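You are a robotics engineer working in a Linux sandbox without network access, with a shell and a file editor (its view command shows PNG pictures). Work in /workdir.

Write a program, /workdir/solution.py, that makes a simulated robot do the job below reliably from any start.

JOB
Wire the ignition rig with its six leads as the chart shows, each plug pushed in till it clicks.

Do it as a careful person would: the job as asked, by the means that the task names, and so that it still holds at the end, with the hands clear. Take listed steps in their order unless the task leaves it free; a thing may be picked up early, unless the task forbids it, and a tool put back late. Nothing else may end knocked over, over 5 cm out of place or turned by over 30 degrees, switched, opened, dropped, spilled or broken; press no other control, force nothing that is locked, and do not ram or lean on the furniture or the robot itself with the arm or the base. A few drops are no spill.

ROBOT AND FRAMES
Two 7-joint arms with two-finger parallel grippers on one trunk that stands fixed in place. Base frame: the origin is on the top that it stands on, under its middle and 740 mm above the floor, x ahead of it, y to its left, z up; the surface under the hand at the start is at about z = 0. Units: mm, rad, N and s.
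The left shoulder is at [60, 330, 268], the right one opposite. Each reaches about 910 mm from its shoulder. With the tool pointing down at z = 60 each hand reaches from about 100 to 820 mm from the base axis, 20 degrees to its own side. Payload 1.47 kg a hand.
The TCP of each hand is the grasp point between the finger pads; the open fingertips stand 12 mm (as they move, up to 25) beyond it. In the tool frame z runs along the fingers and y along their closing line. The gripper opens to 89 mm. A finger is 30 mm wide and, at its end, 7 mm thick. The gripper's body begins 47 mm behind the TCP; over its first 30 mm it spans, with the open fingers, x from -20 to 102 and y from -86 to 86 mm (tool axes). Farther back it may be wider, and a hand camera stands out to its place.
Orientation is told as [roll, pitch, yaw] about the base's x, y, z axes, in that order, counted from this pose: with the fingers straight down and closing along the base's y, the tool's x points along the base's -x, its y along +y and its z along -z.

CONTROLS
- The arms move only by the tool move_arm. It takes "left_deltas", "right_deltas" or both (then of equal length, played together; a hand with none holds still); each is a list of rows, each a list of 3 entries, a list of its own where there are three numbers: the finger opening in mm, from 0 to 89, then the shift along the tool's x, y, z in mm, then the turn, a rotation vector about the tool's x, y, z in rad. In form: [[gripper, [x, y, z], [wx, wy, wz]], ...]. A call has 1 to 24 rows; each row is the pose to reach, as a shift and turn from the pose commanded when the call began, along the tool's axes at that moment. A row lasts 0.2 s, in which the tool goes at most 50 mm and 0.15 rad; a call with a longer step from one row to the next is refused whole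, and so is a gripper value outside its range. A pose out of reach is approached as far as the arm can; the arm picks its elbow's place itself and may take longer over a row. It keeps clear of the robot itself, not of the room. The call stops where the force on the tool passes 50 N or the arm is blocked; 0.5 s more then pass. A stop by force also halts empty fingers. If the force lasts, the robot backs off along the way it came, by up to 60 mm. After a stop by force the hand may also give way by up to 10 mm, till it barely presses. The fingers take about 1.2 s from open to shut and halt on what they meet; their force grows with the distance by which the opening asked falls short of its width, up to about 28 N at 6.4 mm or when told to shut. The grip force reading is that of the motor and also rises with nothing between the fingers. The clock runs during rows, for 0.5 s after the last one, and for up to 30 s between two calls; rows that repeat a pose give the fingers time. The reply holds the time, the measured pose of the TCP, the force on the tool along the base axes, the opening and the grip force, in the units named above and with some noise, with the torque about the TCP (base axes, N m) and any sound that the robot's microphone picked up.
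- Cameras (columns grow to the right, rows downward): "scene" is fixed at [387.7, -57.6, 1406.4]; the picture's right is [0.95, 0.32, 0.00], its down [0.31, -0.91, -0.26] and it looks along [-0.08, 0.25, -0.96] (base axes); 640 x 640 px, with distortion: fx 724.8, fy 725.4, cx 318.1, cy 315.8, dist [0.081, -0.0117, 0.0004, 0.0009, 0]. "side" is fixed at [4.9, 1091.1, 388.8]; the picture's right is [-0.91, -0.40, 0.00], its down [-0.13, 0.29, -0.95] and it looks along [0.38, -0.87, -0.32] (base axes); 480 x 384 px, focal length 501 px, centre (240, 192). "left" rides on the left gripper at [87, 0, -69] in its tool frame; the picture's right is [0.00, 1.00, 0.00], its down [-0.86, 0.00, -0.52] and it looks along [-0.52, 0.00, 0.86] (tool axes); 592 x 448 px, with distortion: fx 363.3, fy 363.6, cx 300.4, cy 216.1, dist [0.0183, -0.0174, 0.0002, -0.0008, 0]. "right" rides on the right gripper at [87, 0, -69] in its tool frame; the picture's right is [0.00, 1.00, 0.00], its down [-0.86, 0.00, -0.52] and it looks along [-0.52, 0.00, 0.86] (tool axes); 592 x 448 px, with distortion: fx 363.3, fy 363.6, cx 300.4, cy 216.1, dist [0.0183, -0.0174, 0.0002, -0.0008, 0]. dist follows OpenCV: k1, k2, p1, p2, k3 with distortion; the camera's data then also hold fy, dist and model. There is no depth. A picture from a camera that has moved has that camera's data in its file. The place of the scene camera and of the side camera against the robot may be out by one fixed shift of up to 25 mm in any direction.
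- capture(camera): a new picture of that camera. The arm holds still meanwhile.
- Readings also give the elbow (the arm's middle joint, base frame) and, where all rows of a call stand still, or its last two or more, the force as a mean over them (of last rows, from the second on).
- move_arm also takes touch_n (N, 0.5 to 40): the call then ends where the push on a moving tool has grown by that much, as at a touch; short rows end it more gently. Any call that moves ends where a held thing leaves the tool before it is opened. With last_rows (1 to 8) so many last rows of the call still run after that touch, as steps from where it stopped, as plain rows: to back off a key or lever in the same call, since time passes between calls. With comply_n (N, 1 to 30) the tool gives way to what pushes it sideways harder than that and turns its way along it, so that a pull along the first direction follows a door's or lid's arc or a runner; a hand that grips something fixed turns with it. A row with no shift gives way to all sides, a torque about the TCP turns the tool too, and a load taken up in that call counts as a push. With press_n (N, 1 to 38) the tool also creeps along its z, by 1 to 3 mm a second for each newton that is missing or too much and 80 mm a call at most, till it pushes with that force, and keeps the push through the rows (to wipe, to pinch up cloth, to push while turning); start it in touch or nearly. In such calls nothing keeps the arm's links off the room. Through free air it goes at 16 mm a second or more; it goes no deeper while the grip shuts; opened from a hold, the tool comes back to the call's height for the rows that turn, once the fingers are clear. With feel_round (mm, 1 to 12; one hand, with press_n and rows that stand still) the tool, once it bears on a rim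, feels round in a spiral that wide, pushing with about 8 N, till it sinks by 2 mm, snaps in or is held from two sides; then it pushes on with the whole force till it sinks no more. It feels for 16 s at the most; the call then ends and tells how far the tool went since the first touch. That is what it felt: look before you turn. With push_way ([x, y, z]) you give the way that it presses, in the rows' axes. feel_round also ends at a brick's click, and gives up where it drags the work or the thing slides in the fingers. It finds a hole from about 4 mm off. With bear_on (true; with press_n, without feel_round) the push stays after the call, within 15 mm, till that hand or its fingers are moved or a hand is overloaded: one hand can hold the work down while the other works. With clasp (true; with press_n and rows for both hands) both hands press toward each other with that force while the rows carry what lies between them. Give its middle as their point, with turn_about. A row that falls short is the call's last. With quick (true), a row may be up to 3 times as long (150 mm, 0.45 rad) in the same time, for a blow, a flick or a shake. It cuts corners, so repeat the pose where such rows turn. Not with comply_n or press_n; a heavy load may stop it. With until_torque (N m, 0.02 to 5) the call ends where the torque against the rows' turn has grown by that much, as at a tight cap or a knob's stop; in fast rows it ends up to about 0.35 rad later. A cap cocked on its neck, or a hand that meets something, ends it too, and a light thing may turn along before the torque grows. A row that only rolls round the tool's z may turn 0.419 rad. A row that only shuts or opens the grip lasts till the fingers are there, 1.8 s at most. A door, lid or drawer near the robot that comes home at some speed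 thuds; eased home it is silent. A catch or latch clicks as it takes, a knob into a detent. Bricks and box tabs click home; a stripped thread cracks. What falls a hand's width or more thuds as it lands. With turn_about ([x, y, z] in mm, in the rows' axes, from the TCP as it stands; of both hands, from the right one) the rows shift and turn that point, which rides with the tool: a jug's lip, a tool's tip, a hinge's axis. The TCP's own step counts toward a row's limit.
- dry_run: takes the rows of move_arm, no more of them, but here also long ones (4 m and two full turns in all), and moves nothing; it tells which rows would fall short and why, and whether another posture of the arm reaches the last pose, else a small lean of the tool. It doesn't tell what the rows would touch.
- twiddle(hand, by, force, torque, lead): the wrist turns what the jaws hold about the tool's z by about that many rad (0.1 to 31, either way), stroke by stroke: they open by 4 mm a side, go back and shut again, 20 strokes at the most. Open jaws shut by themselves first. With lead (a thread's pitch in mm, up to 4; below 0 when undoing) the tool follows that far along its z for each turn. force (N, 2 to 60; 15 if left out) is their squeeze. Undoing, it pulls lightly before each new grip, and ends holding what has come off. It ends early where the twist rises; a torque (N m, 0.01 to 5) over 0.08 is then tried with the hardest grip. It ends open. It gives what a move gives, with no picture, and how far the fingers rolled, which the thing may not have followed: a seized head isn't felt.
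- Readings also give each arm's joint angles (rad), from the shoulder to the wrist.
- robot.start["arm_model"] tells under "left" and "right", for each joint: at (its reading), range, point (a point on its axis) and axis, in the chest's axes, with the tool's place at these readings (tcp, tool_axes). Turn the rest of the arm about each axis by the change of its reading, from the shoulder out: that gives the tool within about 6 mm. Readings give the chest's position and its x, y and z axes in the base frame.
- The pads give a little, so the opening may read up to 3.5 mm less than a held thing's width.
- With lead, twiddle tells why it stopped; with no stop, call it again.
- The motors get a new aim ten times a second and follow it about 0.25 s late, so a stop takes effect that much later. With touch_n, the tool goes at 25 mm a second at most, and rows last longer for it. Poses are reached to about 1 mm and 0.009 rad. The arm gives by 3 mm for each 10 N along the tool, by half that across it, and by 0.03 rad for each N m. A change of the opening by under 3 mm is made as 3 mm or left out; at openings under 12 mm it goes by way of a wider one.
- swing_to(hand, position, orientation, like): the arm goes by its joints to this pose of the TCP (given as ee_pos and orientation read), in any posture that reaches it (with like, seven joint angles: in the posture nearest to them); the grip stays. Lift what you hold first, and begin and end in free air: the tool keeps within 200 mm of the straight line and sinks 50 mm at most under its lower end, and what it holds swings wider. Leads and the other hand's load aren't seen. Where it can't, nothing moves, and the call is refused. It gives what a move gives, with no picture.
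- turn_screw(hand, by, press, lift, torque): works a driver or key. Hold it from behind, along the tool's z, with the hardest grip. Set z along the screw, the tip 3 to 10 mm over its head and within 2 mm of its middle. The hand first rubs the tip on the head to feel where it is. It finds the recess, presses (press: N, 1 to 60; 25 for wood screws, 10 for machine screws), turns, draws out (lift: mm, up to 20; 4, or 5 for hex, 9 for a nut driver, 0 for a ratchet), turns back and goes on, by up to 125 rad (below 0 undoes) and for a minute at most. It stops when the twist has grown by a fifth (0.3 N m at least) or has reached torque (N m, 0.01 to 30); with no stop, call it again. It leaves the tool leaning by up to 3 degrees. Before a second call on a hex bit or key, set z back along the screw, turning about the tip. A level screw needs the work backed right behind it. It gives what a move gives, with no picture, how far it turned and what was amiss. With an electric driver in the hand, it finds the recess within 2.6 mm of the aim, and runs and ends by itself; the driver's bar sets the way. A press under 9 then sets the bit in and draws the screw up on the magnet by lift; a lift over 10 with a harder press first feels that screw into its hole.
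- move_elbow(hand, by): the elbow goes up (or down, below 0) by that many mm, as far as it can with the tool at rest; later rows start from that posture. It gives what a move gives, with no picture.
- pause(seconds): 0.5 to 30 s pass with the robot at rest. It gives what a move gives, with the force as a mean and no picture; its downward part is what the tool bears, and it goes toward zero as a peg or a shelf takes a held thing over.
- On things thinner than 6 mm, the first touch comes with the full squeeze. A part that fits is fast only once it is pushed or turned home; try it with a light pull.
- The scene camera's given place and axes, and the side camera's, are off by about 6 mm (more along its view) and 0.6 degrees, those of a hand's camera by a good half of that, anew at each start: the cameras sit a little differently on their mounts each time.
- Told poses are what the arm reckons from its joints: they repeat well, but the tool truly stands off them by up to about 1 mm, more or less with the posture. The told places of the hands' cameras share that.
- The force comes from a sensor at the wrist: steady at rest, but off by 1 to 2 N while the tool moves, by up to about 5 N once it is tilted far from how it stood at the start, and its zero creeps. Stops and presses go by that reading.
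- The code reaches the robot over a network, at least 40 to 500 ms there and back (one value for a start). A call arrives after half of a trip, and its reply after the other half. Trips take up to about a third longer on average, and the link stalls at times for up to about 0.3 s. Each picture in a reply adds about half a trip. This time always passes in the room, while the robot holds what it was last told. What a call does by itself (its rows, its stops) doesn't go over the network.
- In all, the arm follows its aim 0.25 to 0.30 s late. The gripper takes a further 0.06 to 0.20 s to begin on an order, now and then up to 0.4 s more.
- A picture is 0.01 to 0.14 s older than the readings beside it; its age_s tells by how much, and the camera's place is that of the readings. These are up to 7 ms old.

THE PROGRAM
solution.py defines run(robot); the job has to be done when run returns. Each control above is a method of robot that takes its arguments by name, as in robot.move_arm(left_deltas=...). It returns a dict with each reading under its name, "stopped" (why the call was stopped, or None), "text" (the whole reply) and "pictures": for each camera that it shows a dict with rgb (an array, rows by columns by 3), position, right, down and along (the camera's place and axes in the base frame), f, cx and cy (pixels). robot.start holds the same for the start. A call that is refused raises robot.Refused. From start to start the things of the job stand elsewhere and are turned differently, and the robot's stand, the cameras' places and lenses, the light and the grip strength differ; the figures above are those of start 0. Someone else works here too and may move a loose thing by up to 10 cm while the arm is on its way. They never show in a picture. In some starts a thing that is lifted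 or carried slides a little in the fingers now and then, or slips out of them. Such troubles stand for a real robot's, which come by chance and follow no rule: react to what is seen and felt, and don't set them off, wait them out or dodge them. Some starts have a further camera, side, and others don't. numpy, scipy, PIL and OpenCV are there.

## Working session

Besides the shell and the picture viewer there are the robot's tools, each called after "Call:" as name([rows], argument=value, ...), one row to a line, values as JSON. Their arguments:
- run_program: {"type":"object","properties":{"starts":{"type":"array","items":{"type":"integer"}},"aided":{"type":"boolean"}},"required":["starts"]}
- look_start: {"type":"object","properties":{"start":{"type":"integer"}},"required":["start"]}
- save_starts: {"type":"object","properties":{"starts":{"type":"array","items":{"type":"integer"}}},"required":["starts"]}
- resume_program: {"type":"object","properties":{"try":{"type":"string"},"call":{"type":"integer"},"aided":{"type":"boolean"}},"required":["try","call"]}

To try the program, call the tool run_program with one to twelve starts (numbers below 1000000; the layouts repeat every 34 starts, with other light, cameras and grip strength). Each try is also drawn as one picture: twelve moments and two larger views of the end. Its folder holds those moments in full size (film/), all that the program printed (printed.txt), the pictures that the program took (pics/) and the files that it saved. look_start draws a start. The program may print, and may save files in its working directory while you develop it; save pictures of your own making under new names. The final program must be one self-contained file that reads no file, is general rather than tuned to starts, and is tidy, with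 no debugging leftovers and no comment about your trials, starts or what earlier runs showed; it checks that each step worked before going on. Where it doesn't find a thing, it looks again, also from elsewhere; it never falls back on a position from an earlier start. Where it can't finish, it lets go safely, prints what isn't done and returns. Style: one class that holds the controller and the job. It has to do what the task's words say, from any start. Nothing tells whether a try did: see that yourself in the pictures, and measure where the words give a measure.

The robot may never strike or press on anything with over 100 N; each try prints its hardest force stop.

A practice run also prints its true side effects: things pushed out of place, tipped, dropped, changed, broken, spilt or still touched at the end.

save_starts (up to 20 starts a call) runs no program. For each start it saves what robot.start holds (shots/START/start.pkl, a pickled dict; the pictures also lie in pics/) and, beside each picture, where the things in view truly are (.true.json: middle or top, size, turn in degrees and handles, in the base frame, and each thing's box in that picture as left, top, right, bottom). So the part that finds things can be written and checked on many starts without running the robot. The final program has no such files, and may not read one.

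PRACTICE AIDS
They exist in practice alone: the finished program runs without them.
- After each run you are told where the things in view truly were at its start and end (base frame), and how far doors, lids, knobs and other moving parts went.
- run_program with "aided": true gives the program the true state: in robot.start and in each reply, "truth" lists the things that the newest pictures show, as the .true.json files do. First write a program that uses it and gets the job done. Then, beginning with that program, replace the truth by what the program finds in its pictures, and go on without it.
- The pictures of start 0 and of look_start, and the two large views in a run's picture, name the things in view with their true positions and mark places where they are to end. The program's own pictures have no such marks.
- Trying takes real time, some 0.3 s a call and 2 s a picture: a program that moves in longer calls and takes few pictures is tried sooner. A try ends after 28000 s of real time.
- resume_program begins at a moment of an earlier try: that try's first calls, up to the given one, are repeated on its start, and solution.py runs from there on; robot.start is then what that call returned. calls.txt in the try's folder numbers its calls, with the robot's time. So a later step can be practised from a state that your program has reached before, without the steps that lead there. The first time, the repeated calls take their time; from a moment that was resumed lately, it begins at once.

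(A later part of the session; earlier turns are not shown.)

```bash
cd /workdir; cat src/p0_head.py; cat dev.py; cat src_run_resume.py
```

```text
"""Wires the ignition rig as its chart shows.

Lengths are in mm, angles in rad, forces in N. The rig's frame has X toward the
chart, Y toward the battery and z up from the table.
"""
import itertools
from types import SimpleNamespace as Item

import cv2
import numpy as np
from scipy.optimize import least_squares
from scipy.spatial.transform import Rotation

HANDS = ("left", "right")
UP = np.array([0.0, 0.0, 1.0])
TOOL_AT_REST = np.diag([-1.0, 1.0, -1.0])
CAMERA_IN_TOOL = np.array([87.0, 0.0, -69.0])
CAMERA_AXES = Rotation.from_matrix([[0, 1, 0], [-0.856, 0, -0.518], [-0.518, 0, 0.856]]).as_matrix()
FINGER_END, FINGER_HALF = 25.2, 15.0
WIDE_OPEN, TAKE_OPEN, LEAVE_OPEN, BOOT_OPEN = 89.0, 25.0, 19.0, 7.5

# The hand as boxes in the tool's frame: x from and to, half width in y, z from and to,
# whether it widens with the fingers, and the gap that it should keep from things.
HAND_BOXES = np.array([
    (-15, 15, 7, 8, FINGER_END, 1, 0.7), (-15, 15, 12, -14, 8, 1, 1.5), (-15, 15, 18, -25, -14, 1, 2.5),
    (-18, 18, 48, -48, -25, 1, 4), (-21, 28, 56, -80, -48, 0, 5), (-38, 38, 54, -185, -80, 0, 5),
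    (-55, -31, 17, -118, -83, 0, 5), (71, 108, 15, -99, -66, 0, 5), (37, 88, 15, -126, -92, 0, 5)])
# The same more coarsely, as balls: x, y, z, radius, and which way it goes as the fingers open.
HAND_BALLS = np.array(
    [(x, 4 * s, 15, 12, s) for x in (-7, 7) for s in (-1, 1)]
    + [(0, y * s, z, r, s) for y, z, r in ((5, -6, 17), (24, -35, 26)) for s in (-1, 1)]
    + [(2, y * s, z, r, 0) for y, z, r in ((28, -68, 33), (18, -108, 45)) for s in (-1, 1)]
    + [(0, 0, -152, 52, 0), (-43, 0, -100, 26, 0), (90, 0, -83, 25, 0), (55, 0, -110, 22, 0)])
# The mast between the arms, as rods: two ends and a radius.
MAST = (((0, 0, 0), (0, 0, 50), 55), ((-100, 0, 105), (52, 0, 105), 36), ((0, 0, 115), (-270, 0, 1100), 26))
FOLDED = np.array([0.0, -0.55, 0.0, 1.85, 0.0, 1.8, 0.0])
PARKED = np.array([0.0, -0.95, 0.0, 2.15, 0.0, 1.95, 0.0])

# The rig: sockets (X, Y), all with their mouths at one height.
MOUTH_Z = 41.0
SOCKETS = {
    "A": (19, 150), "B": (19, 50), "C": (19, -50), "D": (19, -150),
    "3V": (-57, 70), "1": (-57, 42), "2": (-57, 14), "3": (-57, -14),
    "4": (-57, -42), "SW": (-57, -70),
    "battery": (-48, 157.5), "switch": (-48, -157.5),
}
CYLINDER_X, CYLINDER_Z = 73.0, 44.0
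LABEL_X = -80.0
SCREW = (106.0, 196.0, 11.0)
BOARD, BOARD_Z = (114.0, 204.0), 11.0
# The bench's uprights and header board stand behind this X.
BACK_X = 345.0

# The chart: places on its sheet, to the right of its middle and up from its foot.
CHART_SIZE = (420.0, 300.0)
CHART_STRIP = {"1": -51.0, "2": -17.0, "3": 17.0, "4": 51.0}
CHART_POSTS = {"A": -141.0, "B": -47.0, "C": 47.0, "D": 141.0}

# A plug, along its axis from the front face of its body toward the pin.
PLUG_RADIUS, CORNER_RADIUS, BODY_LENGTH, BOOT_END = 6.5, 7.03, 28.0, 36.8
PIN_LENGTH = {"orange": 14.0, "red": 9.0, "blue": 9.0}
PLUG_COUNT = {"orange": 8, "red": 2, "blue": 2}
CORD_LENGTH, CORD_STEP = 338.0, 6.0
HIGHEST_CARRY, CLEAR_HEIGHT = 170.0, 240.0
# With one plug at these heights, the other one hangs free and just reaches the table.
HOIST_HEIGHT, LANDING_HEIGHT = 420.0, 285.0
# Angles in degrees at which the fingers may lie to a plug, and how little each is liked.
SLANTS = {35: 0, 45: 0.3, 55: 0.8, -45: 1.0, -55: 1.0, -65: 1.3, -75: 2.0}
SHIFT_SLANTS = {90: 0, -90: 0, 70: 0.2, -70: 0.2, 50: 0.4, -55: 0.4, 35: 0.6}
# A plug is home if it stands less than this over its socket's mouth; a cord under it holds it up to that high.
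HOME_WITHIN, CORD_UNDER = 1.0, 3.3
# A plug that was home is plugged in anew if it is seen to stand higher than this.
LIFTED_FROM = 1.8
# How often a plug that is in the hand is tried in its socket.
PUSHES = 6
# The ways from which a plug may come to its socket, in degrees from the one that is farthest from the rig's middle.
LANES = (0, 25, -25, 180, 155, -155, 55, -55, 90, -90, 125, -125)
# How the hand tries to get out of a cord, one try after another: along and across the fingers' plane, and a turn.
ESCAPES = ((0, 0, 0), (-40, 0, 0), (0, 40, 0), (0, -40, 0), (0, 0, 1.2), (0, 0, -1.2), (40, 0, 0))
# Where the pin feels for a hole, one try after another: along and across the fingers' plane.
PROBES = ((0, 0), (-2.2, 0), (2.2, 0), (0, 2), (0, -2), (-4.4, 0), (4.4, 0),
          (-2.2, 2), (2.2, -2), (-2.2, -2), (2.2, 2))
# The robot's time after which no further plug is taken, in s.
TIME_LIMIT = 3600
TIME_LIMIT = 2800  #DBG


import glob,pickle,json,time,sys,re,numpy as np,cv2
from camu import load
from mont import mont
def source(): return ''.join(open(f).read() for f in sorted(glob.glob('/workdir/src/p*.py')))
exec(compile(source(),'src_all','exec'))
class Fake:
    class Refused(Exception): pass
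    def __init__(s,n): s.start=pickle.load(open(f'/workdir/shots/{n}/start.pkl','rb'))
def offline(n): return Wiring(Fake(n))
def pics(w,run,cam='*'):
    out={}
    for f in sorted(glob.glob(f'/workdir/runs/{run}/pics/*_{cam}.png')):
        k=f.split('/')[-1][:-4]; out[k]=w.make_view(k.split('_')[1],load(f[:-4]))
    return out
np.set_printoptions(precision=2,suppress=True,linewidth=200)
def restore(run,n,k):
    w=offline(n); d=pickle.load(open(f'/workdir/runs/{run}_start{n}/stock_{k:03d}.pkl','rb'))
    w.rig,w.mount,w.chart,w.loose,w.seated,w.cords,J=d[:7]
    w.parked={h:w.parking(h) for h in HANDS}
    w.state=dict(w.state)
    for h in HANDS: w.state[h+'_joint angles']=J[h]
    w.active=max(HANDS,key=lambda h:abs(J[h]-w.parked[h])[:6].max())
    return w
def desc(w,p): return '%s %s az %.0f pitch %.0f'%(p.colour,w.to_rig(p.front).round(),(np.degrees(np.arctan2(p.axis[1],p.axis[0])-w.rig[3])+180)%360-180,np.degrees(np.arcsin(-p.axis[2])))
_restore=restore
def restore(run,n,k):
    w=_restore(run,n,k); d=pickle.load(open(f'/workdir/runs/{run}_start{n}/stock_{k:03d}.pkl','rb'))
    w.circuit={a:b for p in (('B','1'),('A','2'),('D','3'),('C','4'),('battery','3V'),('switch','SW')) for a,b in (p,p[::-1])}
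    if len(d)>7: w.failures=d[8]
    if len(d)>9: w.spent=d[9]
    for p in w.loose:
        if not hasattr(p,'tail'):
            p.tail=p.front-(BOOT_END+6*np.arange(24))[:,None]*p.axis
            for c in w.cords:
                if w.holds(c.ends,p): p.tail=(c.points if c.ends[0] is p else c.points[::-1])[:24]
    return w
def pdesc(w,x): return '%s %s slant %.0f lean %.0f back %.0f twist %.0f to %s cost %.1f'%(x.hand,w.to_rig(x.plug.front).round(),np.degrees(x.hold.slant),np.degrees(np.arcsin(x.hold.frame[2,2])),x.hold.back,np.degrees(x.twist),x.goal.socket or desc(w,Item(colour='',front=x.goal.front,axis=x.goal.axis)),x.cost)
def files(run,n): return sorted((f for f in glob.glob(f'/workdir/runs/{run}_start{n}/pics/*.png') if '/000_' not in f),key=lambda f:int(f.split('/')[-1].split('_')[0]))
def views_at(w,run,n,k,c=3): return [w.make_view(f[:-4].split('_')[-1],load(f[:-4])) for f in files(run,n)[k-c:k]]


def run(robot):
    if robot.start["time"] > 1:
        exec(open('/workdir/exp_resume.py').read(), globals())
        return experiment(robot)
    Wiring(robot).work()
```

```bash
cd /workdir; python - <<'E'
import glob,cv2,numpy as np,json
d='runs/028_start207/pics/'
ks=['000_scene','390_left','396_left','439_left','444_left','487_left','590_left','595_right','597_right','604_right','608_right','650_right','653_right','657_right','661_right','667_right']
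out=[]
for k in ks:
    im=cv2.resize(cv2.imread(d+k+'.png'),(592,448)); cv2.putText(im,k,(5,20),0,0.7,(0,255,255),2); out.append(im)
cv2.imwrite('v/shot.png',cv2.resize(np.vstack([np.hstack(out[i:i+4]) for i in range(0,len(out),4)]),None,fx=0.82,fy=0.82,interpolation=cv2.INTER_AREA))
E
```

```text
(no output)
```

View /workdir/v/shot.png

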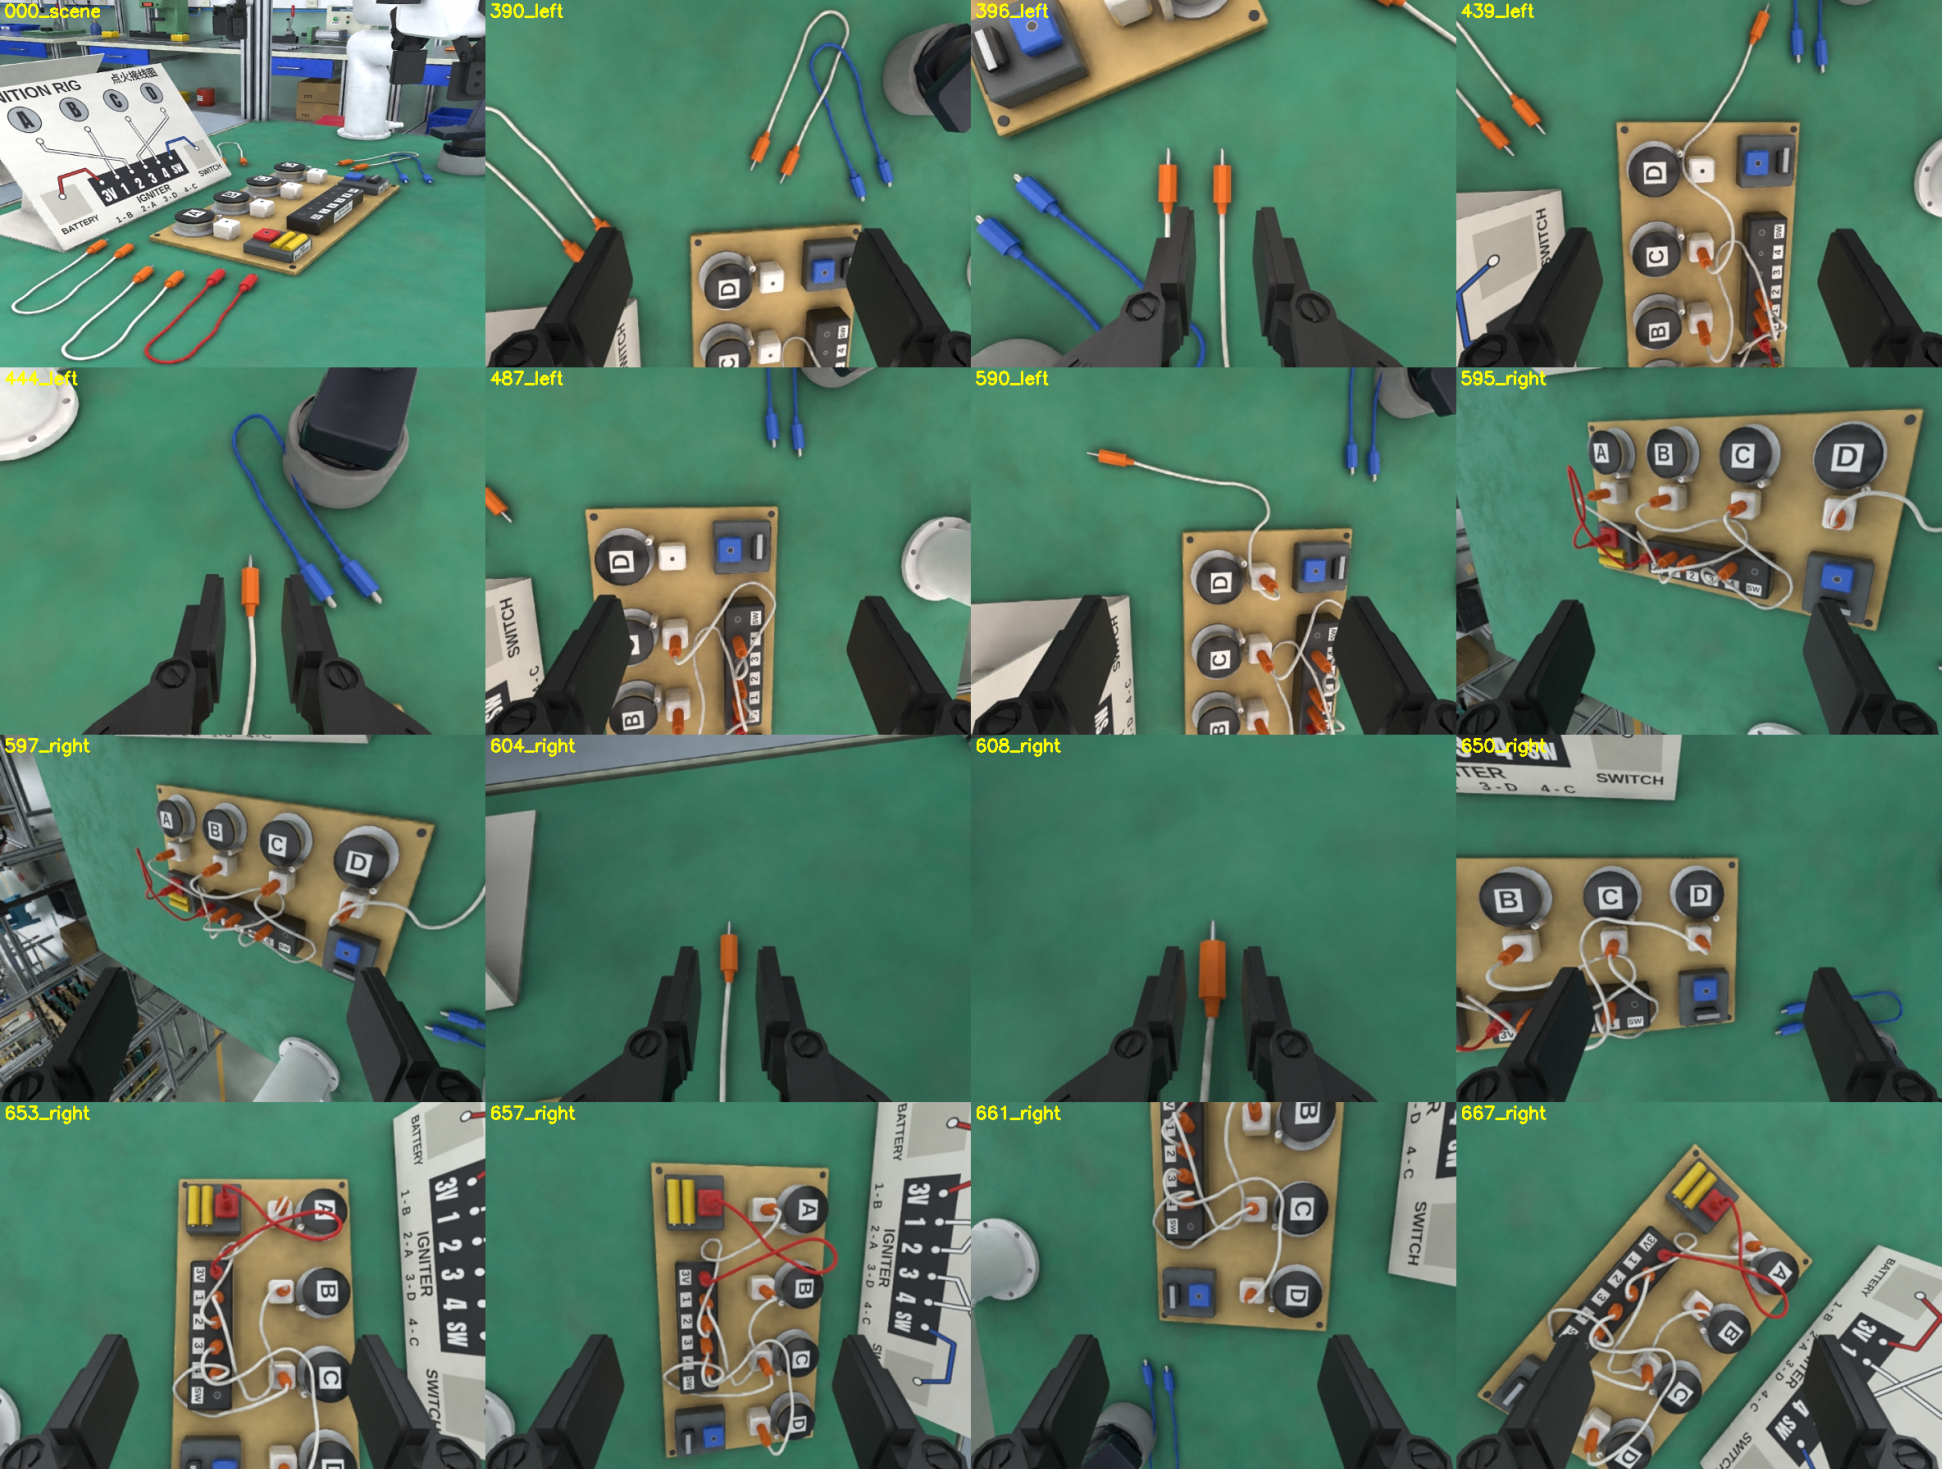

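```bash
cd /workdir; cat src/p6_look.py; cat src/p5_arms.py
```

```text
    # ------------------------------------------------------------- looking

    def capture(self, camera):
        self.shots = getattr(self, "shots", 0) + 1  #DBG
        reply = self.robot.capture(camera=camera)
        self.truth = reply.get("truth", [])  #DBG
        self.heard += reply.get("heard", "")
        return self.make_view(camera, reply["pictures"][camera])

    def use(self, hand):
        """Makes this the working hand, with the other one out of its way."""
        if not self.park(HANDS[hand == "left"]):
            return False
        self.active = hand
        return True

    def look_plans(self, target, toward, distance):
        """Ways to take three pictures of a place from about this direction, the easiest first."""
        first, second = self.across(toward)
        ring = self.heading(np.arange(6) * np.pi / 3)[:, :2]
        offsets = np.r_[[(0, 0)], 110 * ring, 220 * ring]
        offsets, rolls = np.repeat(offsets, 8, 0), np.tile(np.arange(8) * np.pi / 4, len(offsets))
        corners = rolls[:, None] + np.arange(3) * 2 * np.pi / 3
        spread = offsets[:, None] + 75 * self.heading(corners)[..., :2]
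        eyes = target + distance * toward + spread @ [first, second]
        down = (self.heading(rolls)[:, :2] @ [first, second])[:, None]
        along = self.unit(self.unit(target - eyes) + 0.1 * down)
        right = self.unit(np.cross(down, along))
        tools = np.stack([right, np.cross(along, right), along], -1) @ CAMERA_AXES
        positions = eyes - tools @ CAMERA_IN_TOOL
        plans = []
        for hand in HANDS:
            q, index = self.postures(hand, positions[:, 0], tools[:, 0])
            other = self.parked[HANDS[hand == "left"]]
            _, room, gap = self.rehearse(hand, q, positions[index], tools[index], WIDE_OPEN, True, other)
            cost = (np.linalg.norm(offsets[index], axis=1) / 110 + 0.3 * np.linalg.norm(q - self.joints(hand), axis=1)
                    + 1.5 * (hand != self.active) + 3 * np.maximum(0.4 - room, 0) + np.maximum(50 - gap, 0) / 25)
            plans += [Item(hand=hand, q=q[i], poses=list(zip(positions[index[i]], tools[index[i]])), cost=cost[i])
                      for i in np.flatnonzero((room > 0.08) & (gap > 15))]
        return sorted(plans, key=lambda plan: plan.cost)

    def look(self, target, toward=UP, distance=350.0, hands=HANDS):
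        """Pictures of a place from one of the hands; none if it can't be seen."""
        plans = self.look_plans(np.asarray(target, float), self.unit(toward), distance)
        for plan in [plan for plan in plans if plan.hand in hands][:12:3]:
            hand = plan.hand
            self.note("look", hand, self.to_rig(target).round(), "cost %.1f" % plan.cost)  #DBG
            if not self.use(hand) or not self.travel(hand, plan.q, plan.poses[0]):
                continue
            if self.opening[hand] != WIDE_OPEN:
                self.grip(hand, WIDE_OPEN)
            views = [self.capture(hand)]
            for pose in plan.poses[1:]:
                if self.glide(hand, pose):
                    views.append(self.capture(hand))
            if len(views) > 1:
                self.refine(views)
                return views
        return []

    def calibrate(self, hands):
        """Looks at the rig, to know where it stands as this hand's camera sees it."""
        for place in ((0, 0, 40), (-30, 90, 40), (-30, -90, 40)):
            views, before = self.look(self.from_rig(place), distance=310, hands=hands), (self.rig, self.mount)
            if views and not self.sightings:
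                self.rig = max((self.search_rig(view) for view in views), key=lambda found: found[0])[1]
            for reach in (22, 6, 2):
                sightings = list(filter(None, (self.sight_marks(view, reach) for view in views)))
                self.fit_rig(self.sightings + sightings)
            self.note("rig", self.rig, [len(seen.places) for seen in sightings], self.mount)  #DBG
            if sum(len(seen.places) for seen in sightings) > 22:
                self.sightings += sightings
                return True
            self.rig, self.mount = before
        return False

    def calibrated(self, hand):
        """The number of pictures that the mount of this hand's camera is fitted to."""
        return sum(seen.view.name == hand for seen in self.sightings)

    def refine(self, views):
        """Betters the calibration with further pictures, till there are plenty."""
        if views and 0 < self.calibrated(views[0].name) < 30:
            sightings = filter(None, (self.sight_marks(view, 4) for view in views))
            self.sightings += [seen for seen in sightings if len(seen.places) > 2]
            self.fit_rig(self.sightings)
            self.note("   refined", self.rig * [1, 1, 1, 1000], self.mount[views[0].name] * [1, 1, 1, 1000, 1000, 1000])  #DBG

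    def true_up(self, view):
        """Corrects the place and axes of one picture by the rig's marks in it; tells whether there were enough."""
        seen, mount, scale = self.sight_marks(view, 4), self.mount[view.name], np.repeat([1.2, 0.004], 3)
        if seen is None or len(seen.places) < 3:
            return False

        def misses(x):
            errors = self.project(view, self.from_rig(seen.places), mount + x * scale) - seen.pixels
            return np.r_[errors.ravel() / 0.3, x]

        eye, axes = self.placed(view, mount + scale * least_squares(misses, np.zeros(6), loss="cauchy").x)
        view.told_axes = self.turn(mount[3:]) @ axes
        view.told_eye = eye - mount[:3] @ view.told_axes
        return True

    def in_sight(self, views, point):
        """Whether two of the pictures or more would show a thing at this point."""
        around = point + 18 * np.r_[np.eye(3)[:2], -np.eye(3)[:2]]
        return sum(self.sample(self.colour_maps(view, "orange").known, self.project(view, around)).min() > 0.5
                   for view in views) >= 2

    def survey(self, target, toward=UP):
        """Looks at a place and brings what is known of the plugs and cords there up to date."""
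        views = self.look(target, toward)
        if views and not self.calibrated(views[0].name) and not self.calibrate([views[0].name]):
            return []
        if views:
            self.take_stock(views)
        return views

    def check_seats(self, views):
        """Strikes off the seated plugs that these pictures show to be gone, and a pop for each."""
        for socket, plug in list(self.seated.items()):
            fit = self.fit_plug(views, plug.colour, plug.front, plug.axis, trust=(3, 0.05))
            bare = sum(self.find_mark(view, self.rig_marks()[socket], 2, 0.7) is not None for view in views)
            if fit.views: self.note("   seated", socket, fit.front - plug.front, "%.2f" % fit.support, fit.views, bare)  #DBG
            missed = fit.views > 1 and fit.support < (0.1 if "pop" in self.heard else 0.02)
            if missed or (bare > 1 and fit.support < 0.5):
                self.note("   GONE", socket)  #DBG
                del self.seated[socket]
                self.heard = self.heard.replace("pop", "", 1)

    def take_stock(self, views):
        """Finds the loose plugs and the cords in these pictures; what they can't show stays as it was known."""
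        self.check_seats(views)
        found = [plug for colour in PIN_LENGTH for plug in self.find_plugs(views, colour)
                 if self.in_sight(views, self.middle(plug))]
        for (index, plug), old in itertools.product(enumerate(found), self.loose):
            if plug.colour == old.colour and np.linalg.norm(plug.front - old.front) < 6 and plug.axis @ old.axis > 0.98:
                vars(old).update(vars(plug))
                found[index] = old
        self.loose = found + [old for old in self.loose if not self.in_sight(views, self.middle(old))
                              and all(np.linalg.norm(self.middle(old) - self.middle(new)) > 12 for new in found)]
        joined = [(plug, self.seated[self.circuit[socket]]) for socket, plug in self.seated.items()
                  if self.circuit[socket] in self.seated]
        ends = [plug for socket, plug in self.seated.items() if self.circuit[socket] not in self.seated]
        cords = [cord for plug, other in joined if self.in_sight(views, self.middle(plug))
                 for cord in self.trace_cord(views, plug, [other])]
        for plug in ends + found:
            if self.in_sight(views, self.middle(plug)):
                others = [other for other in self.loose + ends if other is not plug and other.colour == plug.colour]
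                cords += self.trace_cord(views, plug, others)
        for cord in self.cords:
            cord.score *= 0.8 if any(self.in_sight(views, self.middle(end)) for end in cord.ends) else 1
        known = self.loose + list(self.seated.values())
        cords += [cord for cord in self.cords if all(self.holds(known, end) for end in cord.ends)]
        self.cords = []
        for cord in sorted(cords, key=lambda cord: -cord.score):
            if cord.score > 0.3 and not any(self.holds(other.ends, end) for other in self.cords for end in cord.ends):
                self.cords.append(cord)
        for plug in found: self.note("   plug", plug.colour, self.to_rig(plug.front).round(1), "az %.0f pitch %.0f" % (np.degrees(np.arctan2(plug.axis[1], plug.axis[0]) - self.rig[3]), np.degrees(np.arcsin(-plug.axis[2]))), "support %.2f" % plug.support)  #DBG
        for cord in self.cords: self.note("   cord", [self.to_rig(end.front).round() for end in cord.ends], "score %.2f top %.0f" % (cord.score, cord.points[:, 2].max()))  #DBG
        import pickle; pickle.dump((self.rig, self.mount, self.chart, self.loose, self.seated, self.cords, {h: self.joints(h) for h in HANDS}, self.circuit, self.failures, self.spent), open("stock_%03d.pkl" % self.shots, "wb"))  #DBG

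    @staticmethod
    def holds(things, thing):
        return any(thing is other for other in things)

    # ------------------------------------------------- the arms and the room

    def arm_model(self, hand):
        model, chest = self.robot.start["arm_model"][hand], np.array(self.robot.start["chest position"])
        low, high = np.array(model["range"], float).T
        return Item(at=np.array(model["at"]), low=low, high=high, points=np.array(model["point"]) + chest,
                    axes=self.unit(model["axis"]), tcp=np.array(model["tcp"]) + chest,
                    tool=Rotation.from_matrix(np.array(model["tool_axes"]).T).as_matrix())

    def joints(self, hand):
        return np.array(self.state[hand + "_joint angles"], float)

    def pose(self, hand):
        """The measured place and axes (as columns) of a hand's TCP."""
        turned = Rotation.from_euler("xyz", self.state[hand + "_orientation"]).as_matrix()
        return np.array(self.state[hand + "_ee_pos"], float), turned @ TOOL_AT_REST

    def chain(self, hand, q):
        """The tool's pose and the joints' axes for one posture or an array of them."""
        model = self.models[hand]
        turn, shift = np.broadcast_to(np.eye(3), q.shape[:-1] + (3, 3)), 0.0
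        points, axes = [], []
        for i in range(7):
            points.append(turn @ model.points[i] + shift)
            axes.append(turn @ model.axes[i])
            angle, cross = (q[..., i] - model.at[i])[..., None, None], np.cross(np.eye(3), model.axes[i])
            turn = turn @ (np.eye(3) + np.sin(angle) * cross + (1 - np.cos(angle)) * (cross @ cross))
            shift = points[-1] - turn @ model.points[i]
        return Item(tcp=turn @ model.tcp + shift, tool=turn @ model.tool,
                    points=np.stack(points, -2), axes=np.stack(axes, -2))

    def follow(self, hand, q, position, tool, steps):
        """Takes postures to these poses by the least motion; also tells which got there."""
        model = self.models[hand]
        for _ in range(steps):
            arm = self.chain(hand, q)
            miss = np.concatenate([(position - arm.tcp) / 300, np.cross(arm.tool, tool, axis=-2).sum(-1) / 2], -1)
            slopes = np.concatenate([np.cross(arm.axes, arm.tcp[..., None, :] - arm.points) / 300, arm.axes], -1)
            step = slopes @ np.linalg.solve(slopes.swapaxes(-1, -2) @ slopes + 1e-3 * np.eye(6), miss[..., None])
            step = step[..., 0] / np.maximum(abs(step).max(-2) / 0.5, 1)
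            q = np.clip(q + step, model.low, model.high)
        return q, (np.linalg.norm(miss, axis=-1) < 0.02) & ((arm.tool * tool).sum((-1, -2)) > 2)

    def joint_room(self, hand, q):
        """How far a posture is from the ends of its joints and from the stretched arm."""
        model = self.models[hand]
        return np.minimum(np.minimum(q - model.low, model.high - q).min(-1), q[..., 3] - 0.55)

    def balls(self, hand, q, opening):
        """The arm (nine balls from the shoulder on) and then the hand, as centres and radii."""
        arm = self.chain(hand, q)
        shoulder, elbow, wrist = (arm.points[..., i, :] for i in (1, 3, 5))
        links = [shoulder + share * (elbow - shoulder) for share in (0, 0.35, 0.68, 1)]
        links += [wrist - back * self.models[hand].axes[0, 2] * arm.axes[..., 4, :] for back in (290, 195, 100, 0)]
        links.append(arm.tcp - 235 * arm.tool[..., 2])
        own = HAND_BALLS[:, :3] + HAND_BALLS[:, 4:] * [0, opening / 2, 0]
        centres = np.concatenate([np.stack(links, -2), arm.tcp[..., None, :] + own @ arm.tool.swapaxes(-1, -2)], -2)
        return centres, np.r_[85, 80, 75, 90, 70, 65, 65, 62, 55, HAND_BALLS[:, 3]]

    def room_gap(self, points):
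        """How far points are from the back of the bench, the chart, the mast and the arms' columns."""
        chart, wider = (np.array([135, 0, 0, np.pi / 6]), 140) if self.chart is None else (self.chart, 3)
        foot, frame = self.chart_frame(chart)
        sheet = (points - foot) @ frame.T
        beyond = np.stack([abs(sheet[..., 0]) - CHART_SIZE[0] / 2 - wider, sheet[..., 2] - 3, points[..., 2] - 275], -1)
        gaps = [BACK_X - self.to_rig(points)[..., 0], self.box_gap(beyond, -np.inf, 0)]
        gaps += [self.rod_gap(points, *rod) for rod in MAST]
        gaps += [self.rod_gap(points, arm.points[0] * [1, 1, 0], arm.points[0], 58) for arm in self.models.values()]
        return np.min(gaps, 0)

    def cord_top(self):
        return min(max([110 if self.seated else 85] + [cord.points[:, 2].max() for cord in self.cords]), 150)

    def clearance(self, hand, q, opening, flying=False, other=None):
        """The least gap of an arm to the room, to itself and to the other arm.

        A flying hand also has to stay over the table, the rig and the cords; else the links alone."""
        centres, radii = self.balls(hand, q, opening)
        gaps = self.room_gap(centres[..., 2:, :]) - radii[2:]
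        gaps[..., 0] = np.maximum(gaps[..., 0], 30)
        low = slice(2, None if flying else 9)
        top = self.cord_top() if flying else 80
        corner = np.array([*BOARD, top]) + (40 * flying, 40 * flying, 0)
        below = np.minimum(self.box_gap(self.to_rig(centres[..., low, :]), -corner, corner),
                           centres[..., low, 2] - 50 * flying) - radii[low]
        own = np.linalg.norm(centres[..., 7:, None, :] - centres[..., None, :3, :], axis=-1)
        own -= radii[7:, None] + radii[:3]
        fellow = HANDS[hand == "left"]
        places, sizes = self.balls(fellow, self.joints(fellow) if other is None else other, WIDE_OPEN)
        apart = (centres ** 2).sum(-1)[..., None] + (places ** 2).sum(-1) - 2 * centres @ places.T
        apart = np.sqrt(np.maximum(apart, 0)) - radii[:, None] - sizes
        return np.min([gaps.min(-1), below.min(-1), own.min((-1, -2)) + 10, apart.min((-1, -2)) - 35], 0)

    def postures(self, hand, positions, tools):
        """Postures that reach these poses with the elbow up, and the index of the pose for each."""
        offset = positions - 200 * tools[..., 2] - self.models[hand].points[0]
        seeds = np.array([(-0.8 * swivel, -0.1, swivel, 2.0, roll, bend, spin)
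                          for swivel, roll, bend in ((0, 0, 1.3), (-0.6, -0.9, 1.2), (0.6, 0.9, 1.2),
                                                     (0.6, -0.9, 1.2), (-0.6, 0.9, 1.2))
                          for spin in (-2.0, 0.0, 2.0)])
        q = np.tile(seeds, (len(positions), 1, 1))
        q[..., 0] += self.models[hand].axes[0, 2] * np.arctan2(offset[:, 1], offset[:, 0])[:, None]
        index = np.repeat(np.arange(len(positions)), len(seeds))
        q, reached = self.follow(hand, q.reshape(-1, 7), positions[index], tools[index], 18)
        good = reached & (self.joint_room(hand, q) > 0.08) & (abs(q[:, 2]) < 1.6)
        q, index = q[good], index[good]
        kept = np.unique(np.c_[index, np.round(q[:, 2::2] / 0.7)], axis=0, return_index=True)[1]
        return q[kept], index[kept]

    def rehearse(self, hand, q, positions, tools, opening, flying=False, other=None):
        """Plays paths (an array of them, pose after pose) on the model.

        Returns each one's postures, its least joint room and its least clearance."""
        room, postures = np.full(q.shape[:-1], np.inf), []
        for i in range(positions.shape[-2]):
            last, (q, reached) = q, self.follow(hand, q, positions[..., i, :], tools[..., i, :, :], 3)
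            smooth = reached & (abs(q - last).max(-1) < 0.7)
            room = np.minimum(room, np.where(smooth, self.joint_room(hand, q), -1))
            postures.append(q)
        postures, gap, alive = np.stack(postures, -2), np.full(room.shape, -1.0), room > 0
        gap[alive] = self.clearance(hand, postures[alive], opening, flying, other).min(-1)
        return postures, room, gap

    # -------------------------------------------------------------- moving

    def line(self, start, end, step=30.0, angle=0.11):
        """The poses of a straight move, without its start."""
        spin = Rotation.from_matrix(end[1] @ start[1].T).as_rotvec()
        count = int(np.ceil(max(np.linalg.norm(end[0] - start[0]) / step, np.linalg.norm(spin) / angle, 1)))
        return [(start[0] + (end[0] - start[0]) * t, self.turn(spin * t) @ start[1])
                for t in np.arange(1, count + 1) / count]

    def take_in(self, reply):
        self.state = reply
        self.heard += reply.get("heard", "")
        if reply.get("heard"): self.note("   heard", reply["heard"])  #DBG

    def force(self, hand):
        return np.array(self.state[hand + "_wrist_force"], float)

    def load(self, hand):
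        """The force on a hand and the torque about its TCP, in N m."""
        return np.array([self.force(hand), self.state[hand + "_wrist_torque"]], float)

    def rows(self, hand, poses):
        """Poses as rows of a call; the turns run on smoothly past a half turn."""
        position, tool = self.aim[hand]
        rows, last = [], np.zeros(3)
        for place, axes in poses:
            spin = Rotation.from_matrix(tool.T @ axes).as_rotvec()
            last = min(spin, spin - 2 * np.pi * self.unit(spin), key=lambda other: np.linalg.norm(other - last))
            rows.append([float(self.opening[hand]), ((place - position) @ tool).tolist(), last.tolist()])
        return rows

    def in_reach(self, hand, poses):
        reply = self.robot.dry_run(**{hand + "_deltas": self.rows(hand, poses)})
        if "short" in reply["text"]: self.note("   dry run:", reply["text"])  #DBG
        return "short" not in reply["text"]

    def play(self, hand, poses, opening=None, **options):
        """Moves a hand through poses that are a row apart; returns why it stopped, or None."""
        if opening is not None:
            self.opening[hand] = opening
        for first in range(0, len(poses), 24):
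            rows = self.rows(hand, poses[first:first + 24])
            self.take_in(self.robot.move_arm(**{hand + "_deltas": rows}, **options))
            self.aim[hand] = poses[first + len(rows) - 1]
            (position, tool), (wanted, axes) = self.pose(hand), self.aim[hand]
            short = ("commanded pose" in self.state["text"] or (tool * axes).sum() < 2.99
                     or np.linalg.norm(position - wanted) > 4 + np.linalg.norm(self.force(hand)))
            if self.state["stopped"] or short: self.note("   stop:" if "as was asked" in self.state["text"] else "   ODD STOP", [l[:40 if "as was asked" in l else 400] for l in self.state["text"].split("\n") if not l.startswith(("left_", "left j", "right_", "right j", "chest", "time", "heard"))], self.force(hand), position - wanted, self.joints(hand))  #DBG
            if self.state["stopped"] or short:
                self.aim[hand] = position, tool
                return self.state["stopped"] or "fell short"
        return None

    def move(self, hand, *ends, step=30.0, **options):
        """Moves a hand straight to one pose after another."""
        poses = [self.aim[hand]]
        for end in ends:
            poses += self.line(poses[-1], end, step)
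        return self.play(hand, poses[1:], **options)

    def shift(self, hand, by, **options):
        return self.move(hand, (self.aim[hand][0] + by, self.aim[hand][1]), **options)

    def grip(self, hand, opening):
        self.play(hand, [self.aim[hand]], opening)
        return self.state[hand + "_gripper_width"]

    def swing_gaps(self, hand, first, second):
        """The least clearance of swings from some postures to others, but for their very ends."""
        first, second = np.broadcast_arrays(first, second)
        shares = np.linspace(0, 1, 19)[:, None]
        q = first[..., None, :] + shares * (second - first)[..., None, :]
        tcp = self.chain(hand, q).tcp
        strays = np.linalg.norm(tcp - tcp[..., :1, :] - shares * (tcp[..., -1:, :] - tcp[..., :1, :]), axis=-1).max(-1)
        sinks = tcp[..., [0, -1], 2].min(-1) - tcp[..., 2].min(-1)
        gaps = self.clearance(hand, q, self.opening[hand], flying=True)
        allowed = np.minimum(gaps[..., :1] - 3 + 200 * shares[:, 0], gaps[..., -1:] - 3 + 200 * shares[::-1, 0])
        return np.where((strays < 180) & (sinks < 40), (gaps - np.minimum(allowed, 30)).min(-1), -np.inf)

    def route(self, hand, goal, scatter=0.0):
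        """Postures to swing through to reach this one, with the arm clear all the way, or None.
        They are picked from random ones on the way and toward the folded arm, scattered by so many rad."""
        start = self.joints(hand)
        if self.swing_gaps(hand, start, goal) >= 0:
            return [goal]
        random, count = np.random.default_rng(0), 720 if scatter else 240
        shares = random.uniform(-0.25, 1.25, (count, 1)) + random.normal(0, 0.12, (count, 7))
        vias = start + np.clip(shares, 0, 1) * (goal - start)
        folded = FOLDED + random.normal(0, 0.25, (count, 7)) + vias * [1, 0, 0, 0, 0, 0, 1]
        vias += random.uniform(0, 1, (count, 1)) * (folded - vias) + random.normal(0, scatter, (count, 7))
        vias = vias[(self.joint_room(hand, vias) > 0.1) & (self.clearance(hand, vias, self.opening[hand], True) > 30)]
        nodes = np.r_[[start], vias, [goal]]
        lengths = np.linalg.norm(nodes[:, None] - nodes, axis=-1) + 1
        checked = np.zeros(len(nodes), bool)
        cost, before = np.r_[0, np.full(len(nodes) - 1, np.inf)], np.zeros(len(nodes), int)
        arrives = self.swing_gaps(hand, nodes, goal) >= 0
        for _ in range(30):
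            rank = np.where(checked, np.inf, cost + lengths[:, -1] + 2 * ~arrives)
            here = np.argmin(rank)
            if not np.isfinite(rank[here]):
                break
            if arrives[here]:
                path = [goal]
                while here:
                    path, here = [nodes[here]] + path, before[here]
                return path
            checked[here] = True
            better = np.flatnonzero(cost[here] + lengths[here] < cost)
            better = better[self.swing_gaps(hand, nodes[here], nodes[better]) >= 0]
            cost[better], before[better] = cost[here] + lengths[here, better], here
        return None

    def swing(self, hand, q, pose=None):
        arm = self.chain(hand, q)
        position, tool = (arm.tcp, arm.tool) if pose is None else pose
        try:
            self.take_in(self.robot.swing_to(
                hand=hand, position=position.tolist(), like=q.tolist(),
                orientation=Rotation.from_matrix(tool @ TOOL_AT_REST).as_euler("xyz").tolist()))
        except self.robot.Refused as refusal:
            self.note("   swing refused:", refusal)  #DBG
            return False
        self.note("   swing", hand, q.round(2), "off", (self.joints(hand) - q).round(2), self.state["stopped"] or "")  #DBG
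        self.aim[hand] = self.pose(hand) if self.state["stopped"] else (position, tool)
        return not self.state["stopped"]

    def glide(self, hand, pose, like=None):
        """Takes the empty hand straight to a pose, if that is clear and ends near the posture like."""
        poses = self.line(self.aim[hand], pose, 40)
        positions, tools = map(np.array, zip(*poses))
        start = self.joints(hand)[None]
        q, room, gap = self.rehearse(hand, start, positions[None], tools[None], self.opening[hand], flying=True)
        least = self.clearance(hand, np.r_[start, q[:, -1]], self.opening[hand], True).min() - 3
        if room[0] < 0.05 or gap[0] < min(least, 20) or (like is not None and abs(q[0, -1] - like).max() > 0.25):
            return False
        return self.play(hand, poses) is None

    def raise_elbow(self, hand):
        """Brings an elbow that has swung down to one side up again; tells whether it rose."""
        shoulder, elbow, wrist = self.chain(hand, self.joints(hand)).points[1::2]
        line = self.unit(wrist - shoulder)
        out = elbow - shoulder - line * ((elbow - shoulder) @ line)
        sunk = np.linalg.norm(out) * np.linalg.norm(line[:2]) - out[2]
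        if sunk < 40:
            return False
        self.take_in(self.robot.move_elbow(hand=hand, by=float(sunk)))
        self.note("   ELBOW", hand, round(sunk), self.joints(hand), self.state["text"][:200])  #DBG
        self.aim[hand] = self.pose(hand)
        return self.chain(hand, self.joints(hand)).points[3, 2] > elbow[2] + 10

    def travel(self, hand, q, pose=None):
        """Takes the empty hand to a posture (and exactly to its pose, if given)."""
        if pose is not None and self.glide(hand, pose, q):
            return True
        for _ in range(6):
            path = self.route(hand, q)
            if path is None and self.raise_elbow(hand):
                continue
            path = path or self.route(hand, q, 0.3)
            if path is None or not self.swing(hand, path[0], pose if len(path) == 1 else None):
                if path is None: self.note("   no route", hand, self.joints(hand), q.round(2))  #DBG
                return False
            if len(path) == 1:
                return True
        return False

    def parking(self, hand):
        """The folded posture that keeps an arm farthest from the work."""
        q = np.tile(PARKED, (25, 1))
        q[:, 0] = np.linspace(-1.9, 1.9, 25)
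        centres, radii = self.balls(hand, q, WIDE_OPEN)
        work = self.from_rig([(x, y, 400) for x in (-150, 0) for y in range(-400, 401, 100)])
        away = -(1 / np.linalg.norm(centres[:, 3:11, None] - work, axis=-1) ** 4).sum((1, 2))
        gaps = (self.room_gap(centres[:, 3:]) - radii[3:]).min(-1)
        first = np.argmin(abs(q[:, 0] - self.joints(hand)[0]) + 10 * (gaps < 30))
        open_way = [gaps[min(i, first):max(i, first) + 1].min() >= 30 for i in range(len(q))]
        return q[np.argmax(np.where(open_way, away, -np.inf))]

    def park(self, hand):
        """Folds an arm away, with its hand rolled as it is if that leaves room."""
        goal, roll = self.parked[hand], np.clip(self.joints(hand)[6], -1.5, 1.5)
        return (abs(self.joints(hand) - goal)[:6].max() < 0.3
                or self.travel(hand, np.r_[goal[:6], roll]) or self.travel(hand, goal))
```

```bash
cd /workdir; cat src/p1_core.py | head -60; cat > t_207.py <<'E'
import dev,pickle,time,numpy as np
from dev import *
import os
n=207
print(os.path.exists(f'shots/{n}/start.pkl'), sorted(os.listdir('shots'))[:50])
E
python t_207.py
```

```text
class Wiring:
    """The two arms, what their cameras have found, and the job itself."""

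    def __init__(self, robot):
        self.robot = robot
        self.state = robot.start
        self.mount = {name: np.zeros(6) for name in HANDS}
        self.models = {hand: self.arm_model(hand) for hand in HANDS}
        self.aim = {hand: self.pose(hand) for hand in HANDS}
        self.opening = dict.fromkeys(HANDS, WIDE_OPEN)
        self.parked = {}
        self.rig = self.chart = self.active = None
        self.sightings, self.failures, self.heard, self.circuit = [], [], "", {}
        self.loose, self.seated, self.doubtful, self.cords = [], {}, set(), []
        self.spent = {socket: [] for socket in SOCKETS}

    def note(self, *words):  #DBG
        with np.printoptions(precision=2, suppress=True, linewidth=250): print("%6.1f" % self.state["time"], *words, flush=True)  #DBG
  #DBG
    # ------------------------------------------------------------ geometry

    @staticmethod
    def unit(v):
        v = np.asarray(v, float)
        return v / np.maximum(np.linalg.norm(v, axis=-1, keepdims=True), 1e-9)

    @staticmethod
    def turn(rotvec):
        rotvec = np.asarray(rotvec, float)
        return Rotation.from_rotvec(rotvec.reshape(-1, 3)).as_matrix().reshape(rotvec.shape + (3,))

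    @staticmethod
    def heading(angle):
        return np.stack([np.cos(angle), np.sin(angle), np.zeros_like(angle)], -1)

    @staticmethod
    def rod_gap(points, first, second, radius):
        span, offset = np.subtract(second, first), points - first
        return np.linalg.norm(offset - np.clip(offset @ span / (span @ span), 0, 1)[..., None] * span, axis=-1) - radius

    @staticmethod
    def box_gap(points, low, high):
        beyond = np.maximum(low - points, points - high)
        return np.linalg.norm(np.maximum(beyond, 0), axis=-1) + np.minimum(beyond.max(-1), 0)

    def from_rig(self, points, rig=None):
        rig = self.rig if rig is None else rig
        return np.asarray(points, float) @ self.turn(UP * rig[3]).T + rig[:3]

    def to_rig(self, points):
        return (np.asarray(points, float) - self.rig[:3]) @ self.turn(UP * self.rig[3])

    def mouth(self, socket):
        return self.from_rig([*SOCKETS[socket], MOUTH_Z])

    # ------------------------------------------------------------- cameras

    def make_view(self, name, picture):
        u, _, vt = np.linalg.svd(np.array([picture[k] for k in ("right", "down", "along")], float))
        return Item(name=name, rgb=np.asarray(picture["rgb"], np.float32), told_axes=u @ vt,
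False ['0', '1', '10', '100', '102', '107', '11', '12', '125', '13', '134', '14', '15', '16', '17', '18', '19', '2', '20', '21', '22', '23', '24', '25', '26', '27', '28', '29', '3', '30', '31', '32', '33', '36', '4', '42', '43', '44', '46', '47', '48', '49', '5', '50', '51', '52', '53', '54', '55', '56']
```

Call:
save_starts(starts=[207])

```text
shots/207: start.pkl, pics/000_scene.true.json, pics/000_right.true.json, pics/000_left.true.json, pics/000_side.true.json
```

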